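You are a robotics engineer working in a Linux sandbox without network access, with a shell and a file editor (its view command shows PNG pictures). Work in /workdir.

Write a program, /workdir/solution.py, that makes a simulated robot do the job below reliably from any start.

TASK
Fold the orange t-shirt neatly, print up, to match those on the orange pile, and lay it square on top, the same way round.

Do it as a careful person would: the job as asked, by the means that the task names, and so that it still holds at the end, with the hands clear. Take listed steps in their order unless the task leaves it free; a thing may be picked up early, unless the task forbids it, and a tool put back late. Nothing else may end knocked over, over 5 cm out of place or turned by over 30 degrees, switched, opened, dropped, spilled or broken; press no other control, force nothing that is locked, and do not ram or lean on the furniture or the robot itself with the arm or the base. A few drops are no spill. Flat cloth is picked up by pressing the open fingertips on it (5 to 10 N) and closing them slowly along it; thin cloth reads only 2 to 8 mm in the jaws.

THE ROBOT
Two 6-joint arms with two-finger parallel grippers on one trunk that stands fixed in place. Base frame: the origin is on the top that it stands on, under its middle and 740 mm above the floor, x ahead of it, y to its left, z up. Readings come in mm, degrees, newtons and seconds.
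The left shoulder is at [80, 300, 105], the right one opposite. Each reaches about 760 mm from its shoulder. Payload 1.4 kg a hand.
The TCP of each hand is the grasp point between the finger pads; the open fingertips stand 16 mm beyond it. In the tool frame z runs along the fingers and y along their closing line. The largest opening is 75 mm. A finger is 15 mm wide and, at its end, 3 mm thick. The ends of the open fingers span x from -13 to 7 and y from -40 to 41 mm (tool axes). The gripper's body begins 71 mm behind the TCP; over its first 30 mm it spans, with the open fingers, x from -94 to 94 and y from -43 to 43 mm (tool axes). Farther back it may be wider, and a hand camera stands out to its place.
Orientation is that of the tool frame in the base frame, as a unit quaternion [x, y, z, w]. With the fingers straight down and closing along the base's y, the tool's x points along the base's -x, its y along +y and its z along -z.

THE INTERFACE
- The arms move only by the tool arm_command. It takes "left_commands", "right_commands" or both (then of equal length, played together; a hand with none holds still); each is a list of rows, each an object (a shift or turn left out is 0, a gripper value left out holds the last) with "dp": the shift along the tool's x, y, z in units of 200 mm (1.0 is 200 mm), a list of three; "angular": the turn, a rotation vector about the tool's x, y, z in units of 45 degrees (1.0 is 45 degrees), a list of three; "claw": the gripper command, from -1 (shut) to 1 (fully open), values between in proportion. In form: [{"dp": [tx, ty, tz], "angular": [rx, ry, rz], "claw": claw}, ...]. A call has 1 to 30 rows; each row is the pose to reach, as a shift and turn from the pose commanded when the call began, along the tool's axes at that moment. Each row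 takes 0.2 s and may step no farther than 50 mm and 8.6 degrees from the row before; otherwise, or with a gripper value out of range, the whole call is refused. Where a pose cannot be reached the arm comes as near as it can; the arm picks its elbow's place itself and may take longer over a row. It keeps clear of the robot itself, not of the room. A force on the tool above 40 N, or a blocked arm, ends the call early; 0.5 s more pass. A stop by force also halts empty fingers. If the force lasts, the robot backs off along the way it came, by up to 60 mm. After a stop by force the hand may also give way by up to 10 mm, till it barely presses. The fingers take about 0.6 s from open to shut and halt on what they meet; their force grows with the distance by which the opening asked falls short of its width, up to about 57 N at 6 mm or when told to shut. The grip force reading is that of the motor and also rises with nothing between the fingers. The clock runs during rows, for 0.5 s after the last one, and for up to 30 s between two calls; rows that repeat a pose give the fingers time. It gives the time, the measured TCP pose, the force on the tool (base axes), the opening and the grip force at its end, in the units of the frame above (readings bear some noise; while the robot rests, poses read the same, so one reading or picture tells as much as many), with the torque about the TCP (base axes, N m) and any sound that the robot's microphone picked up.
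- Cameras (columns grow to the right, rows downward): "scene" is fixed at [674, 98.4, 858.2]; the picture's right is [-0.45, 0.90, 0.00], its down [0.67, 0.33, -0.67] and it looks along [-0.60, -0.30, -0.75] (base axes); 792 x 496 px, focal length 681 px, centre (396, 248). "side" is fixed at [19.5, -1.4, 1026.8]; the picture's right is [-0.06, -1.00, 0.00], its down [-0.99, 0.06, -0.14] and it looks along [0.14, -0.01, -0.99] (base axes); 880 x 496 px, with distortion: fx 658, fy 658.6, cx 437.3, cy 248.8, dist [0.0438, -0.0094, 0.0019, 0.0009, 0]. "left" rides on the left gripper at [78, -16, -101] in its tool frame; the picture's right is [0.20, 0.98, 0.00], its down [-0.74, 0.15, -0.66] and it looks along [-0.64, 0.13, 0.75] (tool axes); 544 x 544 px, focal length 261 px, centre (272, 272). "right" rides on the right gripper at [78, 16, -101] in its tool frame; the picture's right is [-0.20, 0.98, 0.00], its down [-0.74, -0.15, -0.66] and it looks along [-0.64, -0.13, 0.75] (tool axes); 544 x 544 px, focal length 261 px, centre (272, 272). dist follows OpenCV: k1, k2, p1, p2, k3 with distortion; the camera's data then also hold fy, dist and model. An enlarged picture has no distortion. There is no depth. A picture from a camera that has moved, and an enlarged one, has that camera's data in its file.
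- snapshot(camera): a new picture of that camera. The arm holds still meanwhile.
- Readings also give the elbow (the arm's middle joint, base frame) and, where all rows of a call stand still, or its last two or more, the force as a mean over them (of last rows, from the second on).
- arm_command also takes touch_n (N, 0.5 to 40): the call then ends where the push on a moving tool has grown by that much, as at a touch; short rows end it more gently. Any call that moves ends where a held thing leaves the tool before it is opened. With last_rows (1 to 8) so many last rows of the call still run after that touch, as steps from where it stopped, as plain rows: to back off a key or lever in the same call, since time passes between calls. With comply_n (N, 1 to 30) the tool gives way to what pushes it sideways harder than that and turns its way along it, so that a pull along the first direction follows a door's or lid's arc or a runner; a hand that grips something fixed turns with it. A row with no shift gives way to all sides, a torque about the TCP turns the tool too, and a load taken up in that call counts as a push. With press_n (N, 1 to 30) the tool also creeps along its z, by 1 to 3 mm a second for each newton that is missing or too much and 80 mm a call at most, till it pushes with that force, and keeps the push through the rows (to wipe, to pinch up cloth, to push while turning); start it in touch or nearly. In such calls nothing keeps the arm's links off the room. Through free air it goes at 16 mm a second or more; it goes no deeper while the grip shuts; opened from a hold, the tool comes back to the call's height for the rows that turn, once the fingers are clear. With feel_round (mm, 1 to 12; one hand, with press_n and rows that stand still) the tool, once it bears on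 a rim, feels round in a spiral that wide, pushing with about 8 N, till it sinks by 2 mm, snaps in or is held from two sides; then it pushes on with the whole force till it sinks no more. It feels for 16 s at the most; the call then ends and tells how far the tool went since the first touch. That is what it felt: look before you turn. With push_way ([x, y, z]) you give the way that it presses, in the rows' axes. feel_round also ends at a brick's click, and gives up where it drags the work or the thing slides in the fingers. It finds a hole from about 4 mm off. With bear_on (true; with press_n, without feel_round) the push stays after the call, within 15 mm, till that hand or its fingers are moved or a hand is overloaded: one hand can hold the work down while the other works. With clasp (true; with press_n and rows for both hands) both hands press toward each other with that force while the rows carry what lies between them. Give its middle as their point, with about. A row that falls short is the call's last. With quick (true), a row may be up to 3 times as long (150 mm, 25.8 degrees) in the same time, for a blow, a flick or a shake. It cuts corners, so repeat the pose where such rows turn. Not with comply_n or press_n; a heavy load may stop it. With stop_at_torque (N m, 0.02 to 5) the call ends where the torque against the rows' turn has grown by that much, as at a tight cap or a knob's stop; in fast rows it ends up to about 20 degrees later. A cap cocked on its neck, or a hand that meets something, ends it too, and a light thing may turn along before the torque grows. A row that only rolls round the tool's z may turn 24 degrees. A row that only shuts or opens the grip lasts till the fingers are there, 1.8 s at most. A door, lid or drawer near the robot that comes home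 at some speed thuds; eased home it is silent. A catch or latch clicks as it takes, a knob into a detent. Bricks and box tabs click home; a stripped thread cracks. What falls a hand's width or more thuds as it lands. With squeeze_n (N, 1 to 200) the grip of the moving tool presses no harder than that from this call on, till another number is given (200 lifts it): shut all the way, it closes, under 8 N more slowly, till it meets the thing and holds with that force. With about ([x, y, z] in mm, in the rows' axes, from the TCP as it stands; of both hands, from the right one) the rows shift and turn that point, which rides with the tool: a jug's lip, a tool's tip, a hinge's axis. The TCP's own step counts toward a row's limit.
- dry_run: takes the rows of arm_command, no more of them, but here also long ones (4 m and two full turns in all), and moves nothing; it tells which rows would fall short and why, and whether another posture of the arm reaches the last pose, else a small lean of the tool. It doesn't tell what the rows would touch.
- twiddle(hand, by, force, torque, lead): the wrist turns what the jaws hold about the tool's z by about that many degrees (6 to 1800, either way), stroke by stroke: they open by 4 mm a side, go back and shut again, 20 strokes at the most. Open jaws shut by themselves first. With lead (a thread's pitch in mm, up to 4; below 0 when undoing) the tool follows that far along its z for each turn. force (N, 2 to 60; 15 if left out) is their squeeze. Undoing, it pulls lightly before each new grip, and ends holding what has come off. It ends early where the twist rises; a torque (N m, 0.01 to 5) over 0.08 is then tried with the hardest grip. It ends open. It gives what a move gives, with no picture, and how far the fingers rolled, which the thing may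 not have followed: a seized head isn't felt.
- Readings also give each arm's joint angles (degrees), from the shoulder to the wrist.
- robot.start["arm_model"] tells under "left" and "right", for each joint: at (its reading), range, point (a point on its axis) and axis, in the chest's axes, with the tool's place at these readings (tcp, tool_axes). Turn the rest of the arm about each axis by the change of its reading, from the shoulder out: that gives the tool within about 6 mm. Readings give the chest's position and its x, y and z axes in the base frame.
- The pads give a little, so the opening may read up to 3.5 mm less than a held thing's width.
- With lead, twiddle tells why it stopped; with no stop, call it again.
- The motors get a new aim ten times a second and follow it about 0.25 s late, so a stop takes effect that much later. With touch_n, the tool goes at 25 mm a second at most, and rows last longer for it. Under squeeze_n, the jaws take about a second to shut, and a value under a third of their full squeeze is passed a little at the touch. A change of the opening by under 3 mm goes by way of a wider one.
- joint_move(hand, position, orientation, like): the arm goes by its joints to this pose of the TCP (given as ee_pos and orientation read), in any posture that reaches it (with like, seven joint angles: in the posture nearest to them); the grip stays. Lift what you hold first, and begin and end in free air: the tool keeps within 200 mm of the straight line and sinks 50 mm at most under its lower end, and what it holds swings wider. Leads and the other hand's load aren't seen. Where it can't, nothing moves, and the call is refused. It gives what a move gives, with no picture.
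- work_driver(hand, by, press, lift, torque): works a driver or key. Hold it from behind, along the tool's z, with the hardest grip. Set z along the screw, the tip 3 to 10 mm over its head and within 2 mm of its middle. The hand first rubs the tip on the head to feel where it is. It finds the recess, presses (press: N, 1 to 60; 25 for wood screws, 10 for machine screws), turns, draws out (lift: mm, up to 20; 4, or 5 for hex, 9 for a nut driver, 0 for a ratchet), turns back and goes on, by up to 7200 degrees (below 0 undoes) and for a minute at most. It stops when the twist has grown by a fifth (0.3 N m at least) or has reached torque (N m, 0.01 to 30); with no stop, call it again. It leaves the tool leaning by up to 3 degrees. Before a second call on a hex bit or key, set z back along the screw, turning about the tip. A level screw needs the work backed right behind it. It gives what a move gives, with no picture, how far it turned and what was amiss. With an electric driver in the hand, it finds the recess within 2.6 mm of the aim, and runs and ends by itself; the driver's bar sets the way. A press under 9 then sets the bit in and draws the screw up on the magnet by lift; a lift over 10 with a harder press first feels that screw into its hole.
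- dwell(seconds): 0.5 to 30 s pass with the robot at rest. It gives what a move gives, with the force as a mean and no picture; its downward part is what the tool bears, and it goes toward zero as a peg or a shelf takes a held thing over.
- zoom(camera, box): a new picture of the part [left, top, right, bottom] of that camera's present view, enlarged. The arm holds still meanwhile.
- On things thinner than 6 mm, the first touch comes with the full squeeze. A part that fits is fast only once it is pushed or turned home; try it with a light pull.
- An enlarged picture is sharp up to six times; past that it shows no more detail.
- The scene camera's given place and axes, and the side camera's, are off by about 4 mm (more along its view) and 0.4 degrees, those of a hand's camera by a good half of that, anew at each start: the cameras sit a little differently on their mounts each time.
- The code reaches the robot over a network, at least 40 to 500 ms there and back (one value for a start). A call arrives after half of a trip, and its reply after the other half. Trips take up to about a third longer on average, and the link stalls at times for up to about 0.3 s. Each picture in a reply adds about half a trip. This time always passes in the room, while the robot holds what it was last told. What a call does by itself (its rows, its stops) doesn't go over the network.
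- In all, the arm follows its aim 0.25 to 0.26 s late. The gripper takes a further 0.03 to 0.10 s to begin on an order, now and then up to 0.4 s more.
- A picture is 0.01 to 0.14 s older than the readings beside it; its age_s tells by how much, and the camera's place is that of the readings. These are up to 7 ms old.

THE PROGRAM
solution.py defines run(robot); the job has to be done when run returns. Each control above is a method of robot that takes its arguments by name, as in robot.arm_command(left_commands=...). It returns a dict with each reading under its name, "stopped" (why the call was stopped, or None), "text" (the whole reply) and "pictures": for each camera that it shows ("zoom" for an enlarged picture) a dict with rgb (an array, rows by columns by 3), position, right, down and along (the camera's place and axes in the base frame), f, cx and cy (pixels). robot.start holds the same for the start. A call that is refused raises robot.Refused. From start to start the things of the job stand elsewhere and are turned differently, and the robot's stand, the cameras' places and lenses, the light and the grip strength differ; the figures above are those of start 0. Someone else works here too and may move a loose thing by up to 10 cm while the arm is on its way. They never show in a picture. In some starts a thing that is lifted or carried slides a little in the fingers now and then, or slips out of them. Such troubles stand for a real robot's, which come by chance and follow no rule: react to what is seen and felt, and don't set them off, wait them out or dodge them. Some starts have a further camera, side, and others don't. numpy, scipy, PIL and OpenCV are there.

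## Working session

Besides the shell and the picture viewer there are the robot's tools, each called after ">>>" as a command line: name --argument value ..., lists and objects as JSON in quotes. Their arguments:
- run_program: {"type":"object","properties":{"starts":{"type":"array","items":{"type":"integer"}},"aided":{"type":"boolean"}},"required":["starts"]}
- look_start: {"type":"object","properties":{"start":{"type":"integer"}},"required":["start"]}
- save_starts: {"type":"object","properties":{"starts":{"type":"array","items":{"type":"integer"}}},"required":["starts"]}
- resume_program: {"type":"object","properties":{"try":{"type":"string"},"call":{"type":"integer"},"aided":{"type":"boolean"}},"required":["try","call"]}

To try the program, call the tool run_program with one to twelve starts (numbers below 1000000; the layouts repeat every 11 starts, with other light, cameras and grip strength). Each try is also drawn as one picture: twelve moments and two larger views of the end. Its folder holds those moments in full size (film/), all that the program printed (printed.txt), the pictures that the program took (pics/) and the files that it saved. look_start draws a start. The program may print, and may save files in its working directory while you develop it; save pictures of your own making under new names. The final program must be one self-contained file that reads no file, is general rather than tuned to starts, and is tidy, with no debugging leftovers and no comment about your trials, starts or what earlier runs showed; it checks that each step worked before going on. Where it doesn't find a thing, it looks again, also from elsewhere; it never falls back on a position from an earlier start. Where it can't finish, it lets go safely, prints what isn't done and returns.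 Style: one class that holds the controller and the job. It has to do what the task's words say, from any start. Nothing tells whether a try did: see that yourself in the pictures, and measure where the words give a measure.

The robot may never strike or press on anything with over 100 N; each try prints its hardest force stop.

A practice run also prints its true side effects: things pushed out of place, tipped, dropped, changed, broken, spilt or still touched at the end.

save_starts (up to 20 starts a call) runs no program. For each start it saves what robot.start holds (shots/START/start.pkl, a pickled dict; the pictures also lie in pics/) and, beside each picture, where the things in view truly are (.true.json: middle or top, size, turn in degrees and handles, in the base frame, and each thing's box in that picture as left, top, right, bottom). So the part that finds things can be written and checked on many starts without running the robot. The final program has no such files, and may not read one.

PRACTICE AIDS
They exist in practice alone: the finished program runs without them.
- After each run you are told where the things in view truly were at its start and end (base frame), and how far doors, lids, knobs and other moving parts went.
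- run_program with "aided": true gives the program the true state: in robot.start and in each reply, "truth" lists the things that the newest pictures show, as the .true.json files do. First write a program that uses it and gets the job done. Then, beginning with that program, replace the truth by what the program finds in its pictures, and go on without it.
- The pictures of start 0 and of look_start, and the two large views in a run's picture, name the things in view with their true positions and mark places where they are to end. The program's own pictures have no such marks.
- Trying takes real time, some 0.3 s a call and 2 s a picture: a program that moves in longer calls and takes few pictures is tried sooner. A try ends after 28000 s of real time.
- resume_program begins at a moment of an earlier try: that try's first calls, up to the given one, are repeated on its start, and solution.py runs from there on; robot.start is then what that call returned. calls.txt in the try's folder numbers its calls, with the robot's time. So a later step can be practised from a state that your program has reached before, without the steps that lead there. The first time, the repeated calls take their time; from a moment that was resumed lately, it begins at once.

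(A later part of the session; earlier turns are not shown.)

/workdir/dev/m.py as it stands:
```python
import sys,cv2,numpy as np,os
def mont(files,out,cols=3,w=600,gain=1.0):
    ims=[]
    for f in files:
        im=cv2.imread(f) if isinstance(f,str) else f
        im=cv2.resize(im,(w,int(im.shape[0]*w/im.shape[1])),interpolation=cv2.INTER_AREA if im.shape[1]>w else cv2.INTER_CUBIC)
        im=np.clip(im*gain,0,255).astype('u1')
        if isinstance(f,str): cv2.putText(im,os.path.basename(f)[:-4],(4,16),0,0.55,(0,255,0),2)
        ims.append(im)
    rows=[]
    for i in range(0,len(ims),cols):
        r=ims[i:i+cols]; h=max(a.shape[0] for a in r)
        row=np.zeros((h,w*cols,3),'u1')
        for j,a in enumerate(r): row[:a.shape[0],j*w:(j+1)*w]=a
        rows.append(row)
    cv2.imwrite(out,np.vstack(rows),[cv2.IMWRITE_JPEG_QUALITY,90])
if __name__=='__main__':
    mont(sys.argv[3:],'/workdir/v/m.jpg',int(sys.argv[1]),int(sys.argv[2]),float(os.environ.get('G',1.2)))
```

View /workdir/v/m.jpg

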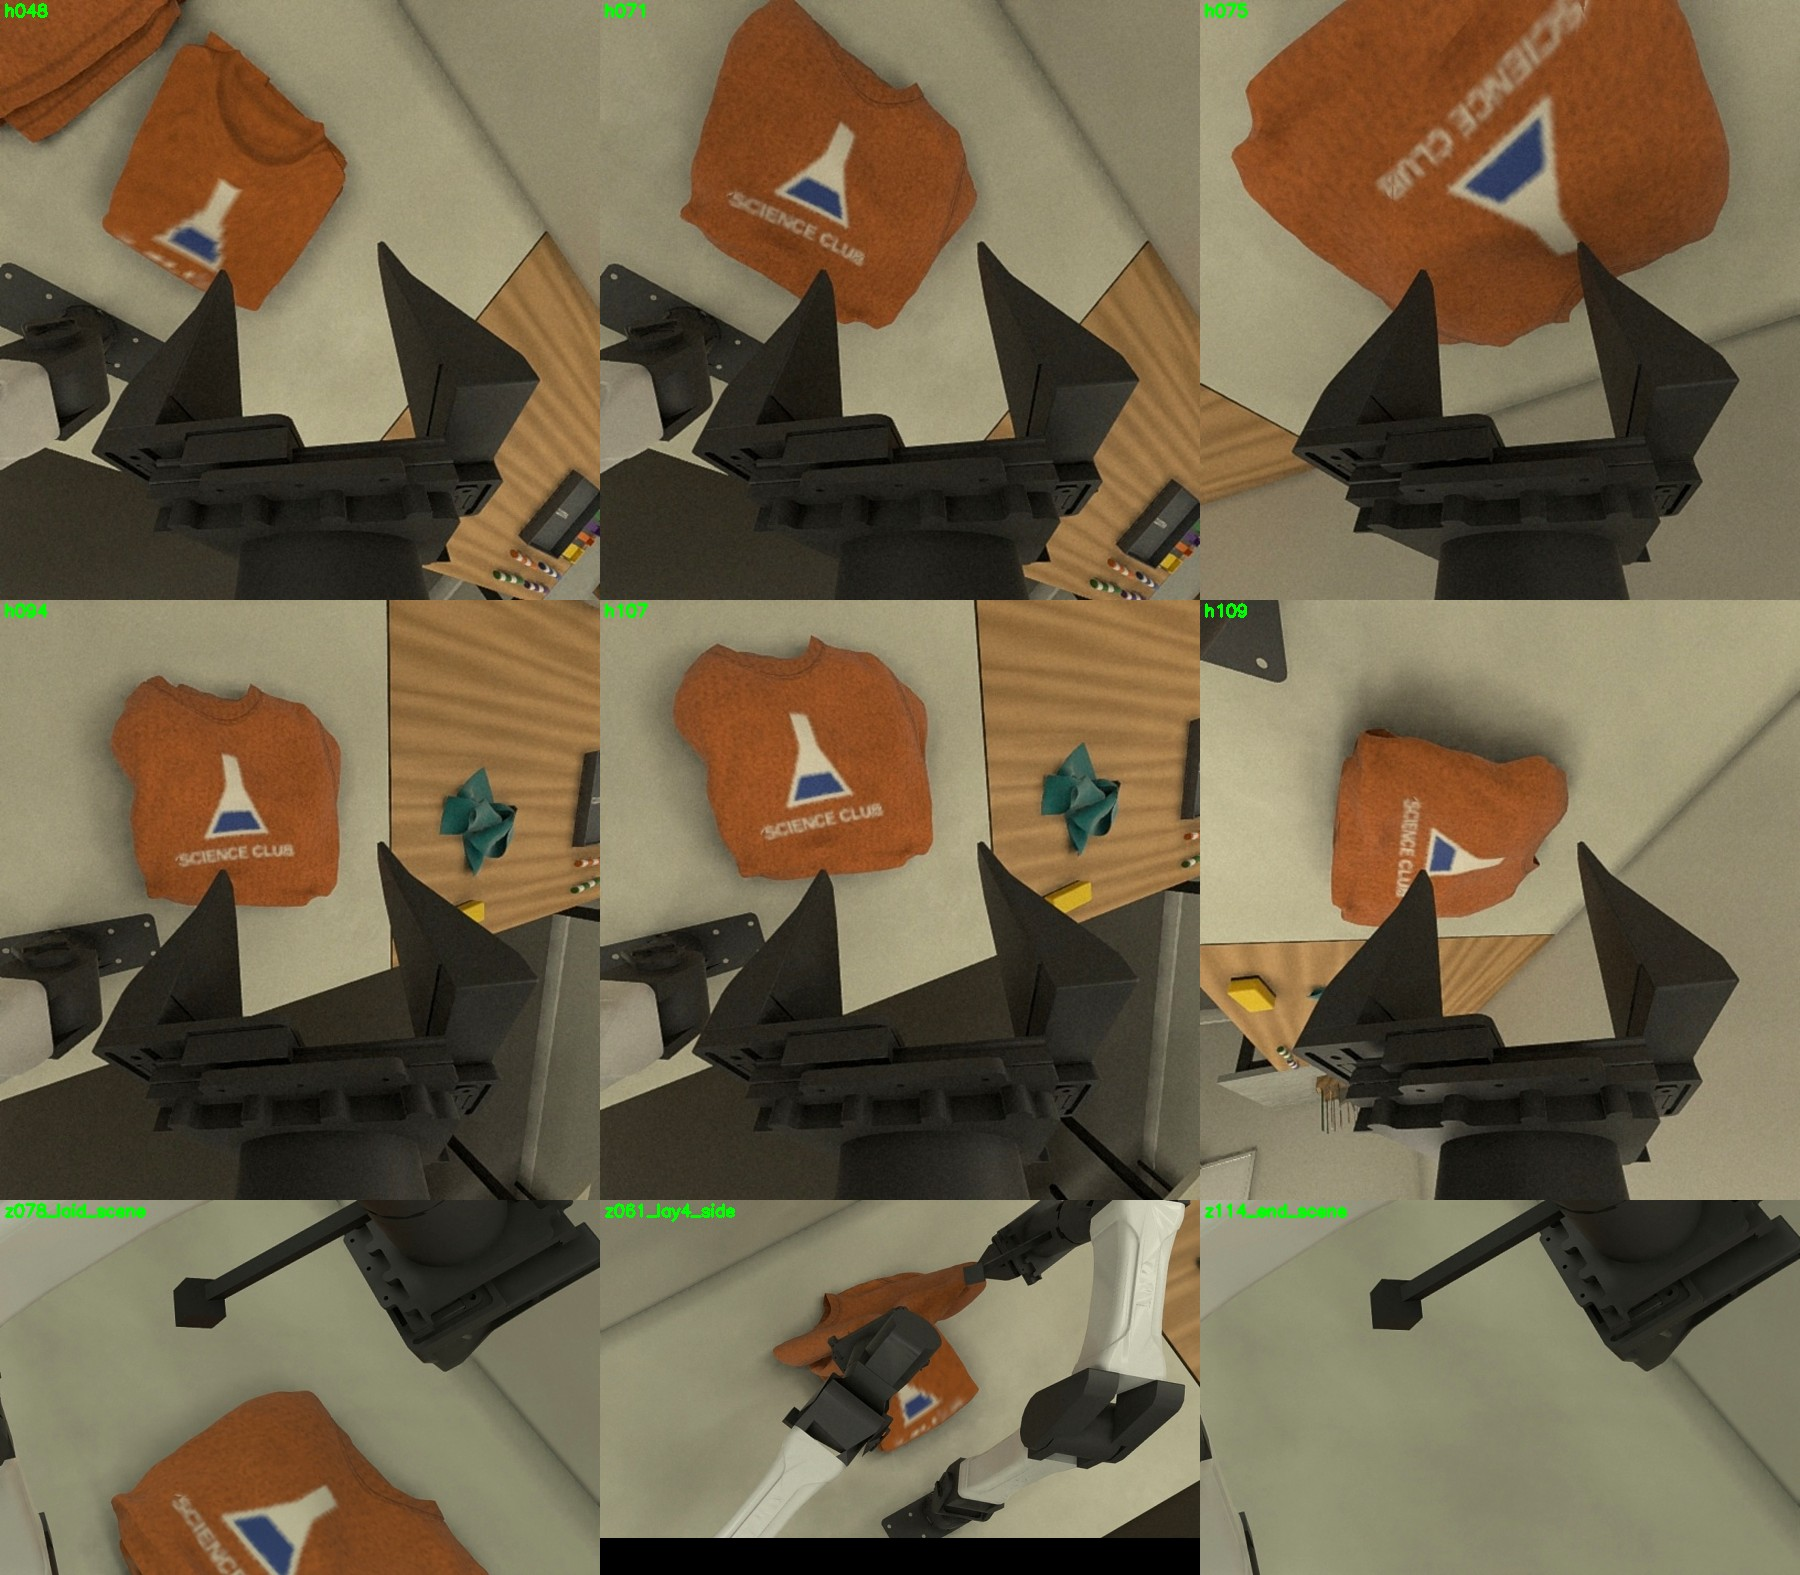

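```bash
cd /workdir; grep -H -E "T \{|   strip|stage" runs/01[0-4]_start*/log.txt | cut -c6-330 | head -60; ls runs/01[0-4]_start*/z*{lay,pack,laid,half,hang_s}*.jpg 2>/dev/null | head -60
```

```text
012_start16/log.txt:   strip [286.7, -223.2, 92.9] 470.6 [[-100, -94, -92, -92, -92, -90, -88, -84, -83, -82], [96, 96, 94, 92, 92, 88, 86, 86, 84, 82]]
012_start22/log.txt:   strip [285.3, -248.1, 89.9] 458.2 [[-92, -97, -99, -101, -103, -105, -105, -108, -106, -98], [95, 98, 100, 100, 102, 104, 106, 107, 95, 103]]
013_start14/log.txt:   strip [421, 222, -102] 471.8 [[-80, -83, -85, -88, -90, -93, -95, -97, -97, -96], [87, 88, 87, 87, 91, 92, 93, 92, 90, 93]]
013_start14/log.txt:   stage hang [488.9, -245.4, 0.0]
013_start14/log.txt:   T {'name': 'orange t-shirt', 'centre': [472.0, -206.0, 132.0], 'corners': [[357.0, -161.0, 63.0], [586.0, -303.0, 105.0], [594.0, -225.0, 30.0], [411.0, -97.0, 69.0]], 'top_z': 272.0, 'own_corners': [[399.0, -186.0, 2.0], [576.0, -301.0, 110.0], [564.0, -256.0, 23.0], [446.0, -224.0, 44.0]], 'lies_ope
013_start14/log.txt:   stage laid [431.7, -333.5, 57.0]
013_start14/log.txt:   T {'name': 'orange t-shirt', 'centre': [430.0, -323.0, 22.0], 'corners': [[306.0, -366.0, 33.0], [501.0, -466.0, 30.0], [592.0, -289.0, 8.0], [354.0, -179.0, 21.0]], 'top_z': 91.0, 'own_corners': [[407.0, -243.0, 2.0], [524.0, -406.0, 7.0], [581.0, -329.0, 1.0], [434.0, -265.0, 3.0]], 'lies_open': 0.3
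013_start16/log.txt:   strip [413, 239, -101] 478.8 [[-84, -90, -93, -95, -97, -98, -98, -96, -97, -97, -96], [89, 91, 92, 94, 95, 97, 97, 98, 98, 97, 93]]
013_start17/log.txt:   strip [422, 233, -103] 476.7 [[-78, -85, -92, -94, -97, -100, -102, -104, -105, -107, -107], [91, 92, 94, 94, 94, 93, 95, 96, 100, 111, 122]]
013_start17/log.txt:   stage hang [413.9, -395.5, 0.0]
013_start17/log.txt:   T {'name': 'orange t-shirt', 'centre': [418.0, -348.0, 181.0], 'corners': [[358.0, -272.0, 73.0], [405.0, -446.0, 109.0], [491.0, -429.0, 110.0], [464.0, -246.0, 85.0]], 'top_z': 309.0, 'own_corners': [[398.0, -258.0, 54.0], [418.0, -437.0, 105.0], [419.0, -364.0, 117.0], [393.0, -350.0, 91.0]], 'lies
013_start17/log.txt:   stage laid [309.5, -406.5, 6.0]
013_start17/log.txt:   T {'name': 'orange t-shirt', 'centre': [298.0, -385.0, 31.0], 'corners': [[185.0, -325.0, 33.0], [232.0, -499.0, 76.0], [413.0, -476.0, 18.0], [393.0, -256.0, 8.0]], 'top_z': 97.0, 'own_corners': [[368.0, -288.0, 2.0], [340.0, -479.0, 12.0], [363.0, -392.0, 1.0], [336.0, -367.0, 12.0]], 'lies_open': 0
013_start18/log.txt:   strip [418, 217, -104] 470.7 [[-87, -89, -90, -91, -90, -87, -80, -87, -98, -106], [87, 86, 87, 89, 90, 90, 92, 92, 92, 93]]
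013_start18/log.txt:   stage hang [496.3, -231.7, 0.0]
013_start18/log.txt:   T {'name': 'orange t-shirt', 'centre': [492.0, -199.0, 172.0], 'corners': [[391.0, -187.0, 82.0], [538.0, -270.0, 95.0], [588.0, -234.0, 76.0], [463.0, -102.0, 69.0]], 'top_z': 297.0, 'own_corners': [[418.0, -183.0, 51.0], [558.0, -251.0, 84.0], [511.0, -184.0, 91.0], [505.0, -221.0, 89.0]], 'lies_ope
013_start18/log.txt:   stage laid [427.4, -310.9, 49.0]
013_start18/log.txt:   T {'name': 'orange t-shirt', 'centre': [424.0, -319.0, 26.0], 'corners': [[299.0, -351.0, 46.0], [440.0, -439.0, 74.0], [569.0, -308.0, 13.0], [398.0, -153.0, 22.0]], 'top_z': 97.0, 'own_corners': [[408.0, -211.0, 4.0], [553.0, -345.0, 8.0], [491.0, -263.0, 1.0], [469.0, -295.0, 1.0]], 'lies_open': 0.
013_start19/log.txt:   strip [389, 228, -98] 458.0 [[-63, -132, -143, -121, -110, -126, -127, -123, -123, -118], [130, 127, 123, 118, 118, 119, 121, 119, 122, 128]]
013_start19/log.txt:   stage hang [398.3, -425.7, 0.0]
013_start19/log.txt:   T {'name': 'orange t-shirt', 'centre': [392.0, -380.0, 177.0], 'corners': [[334.0, -257.0, 136.0], [374.0, -506.0, 112.0], [447.0, -491.0, 103.0], [415.0, -226.0, 136.0]], 'top_z': 312.0, 'own_corners': [[345.0, -256.0, 134.0], [381.0, -446.0, 87.0], [394.0, -434.0, 95.0], [414.0, -237.0, 125.0]], 'li
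013_start19/log.txt:   stage laid [294.3, -411.0, -8.0]
013_start19/log.txt:   T {'name': 'orange t-shirt', 'centre': [291.0, -411.0, 33.0], 'corners': [[184.0, -520.0, 78.0], [380.0, -535.0, 11.0], [365.0, -282.0, 8.0], [176.0, -300.0, 19.0]], 'top_z': 100.0, 'own_corners': [[273.0, -300.0, 1.0], [338.0, -484.0, 2.0], [341.0, -473.0, 3.0], [368.0, -296.0, 1.0]], 'lies_open': 0.
013_start19/log.txt:   stage regrasp [294.3, -411.0, -8.0]
013_start19/log.txt:   T {'name': 'orange t-shirt', 'centre': [290.0, -411.0, 31.0], 'corners': [[172.0, -519.0, 55.0], [381.0, -535.0, 9.0], [365.0, -282.0, 8.0], [181.0, -296.0, 13.0]], 'top_z': 74.0, 'own_corners': [[273.0, -300.0, 1.0], [338.0, -484.0, 2.0], [341.0, -473.0, 3.0], [368.0, -296.0, 1.0]], 'lies_open': 0.33
runs/012_start22/z163_packet_side.jpg
runs/012_start22/z164_packet_scene.jpg
runs/013_start14/z161_hang_side.jpg
runs/013_start14/z162_hang_scene.jpg
runs/013_start14/z167_laid_side.jpg
runs/013_start14/z168_laid_scene.jpg
runs/013_start17/z147_hang_side.jpg
runs/013_start17/z148_hang_scene.jpg
runs/013_start17/z153_laid_side.jpg
runs/013_start17/z154_laid_scene.jpg
runs/013_start18/z106_hang_side.jpg
runs/013_start18/z107_hang_scene.jpg
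runs/013_start18/z112_laid_side.jpg
runs/013_start18/z113_laid_scene.jpg
runs/013_start19/z113_hang_side.jpg
runs/013_start19/z114_hang_scene.jpg
runs/013_start19/z119_laid_side.jpg
runs/013_start19/z120_laid_scene.jpg
```

```bash
cd /workdir; python3 dev/m.py 4 450 runs/012_start22/z163_packet_side.jpg runs/012_start22/z164_packet_scene.jpg runs/013_start1[4789]/z*{hang,laid}_s*.jpg
```

```text
(no output)
```

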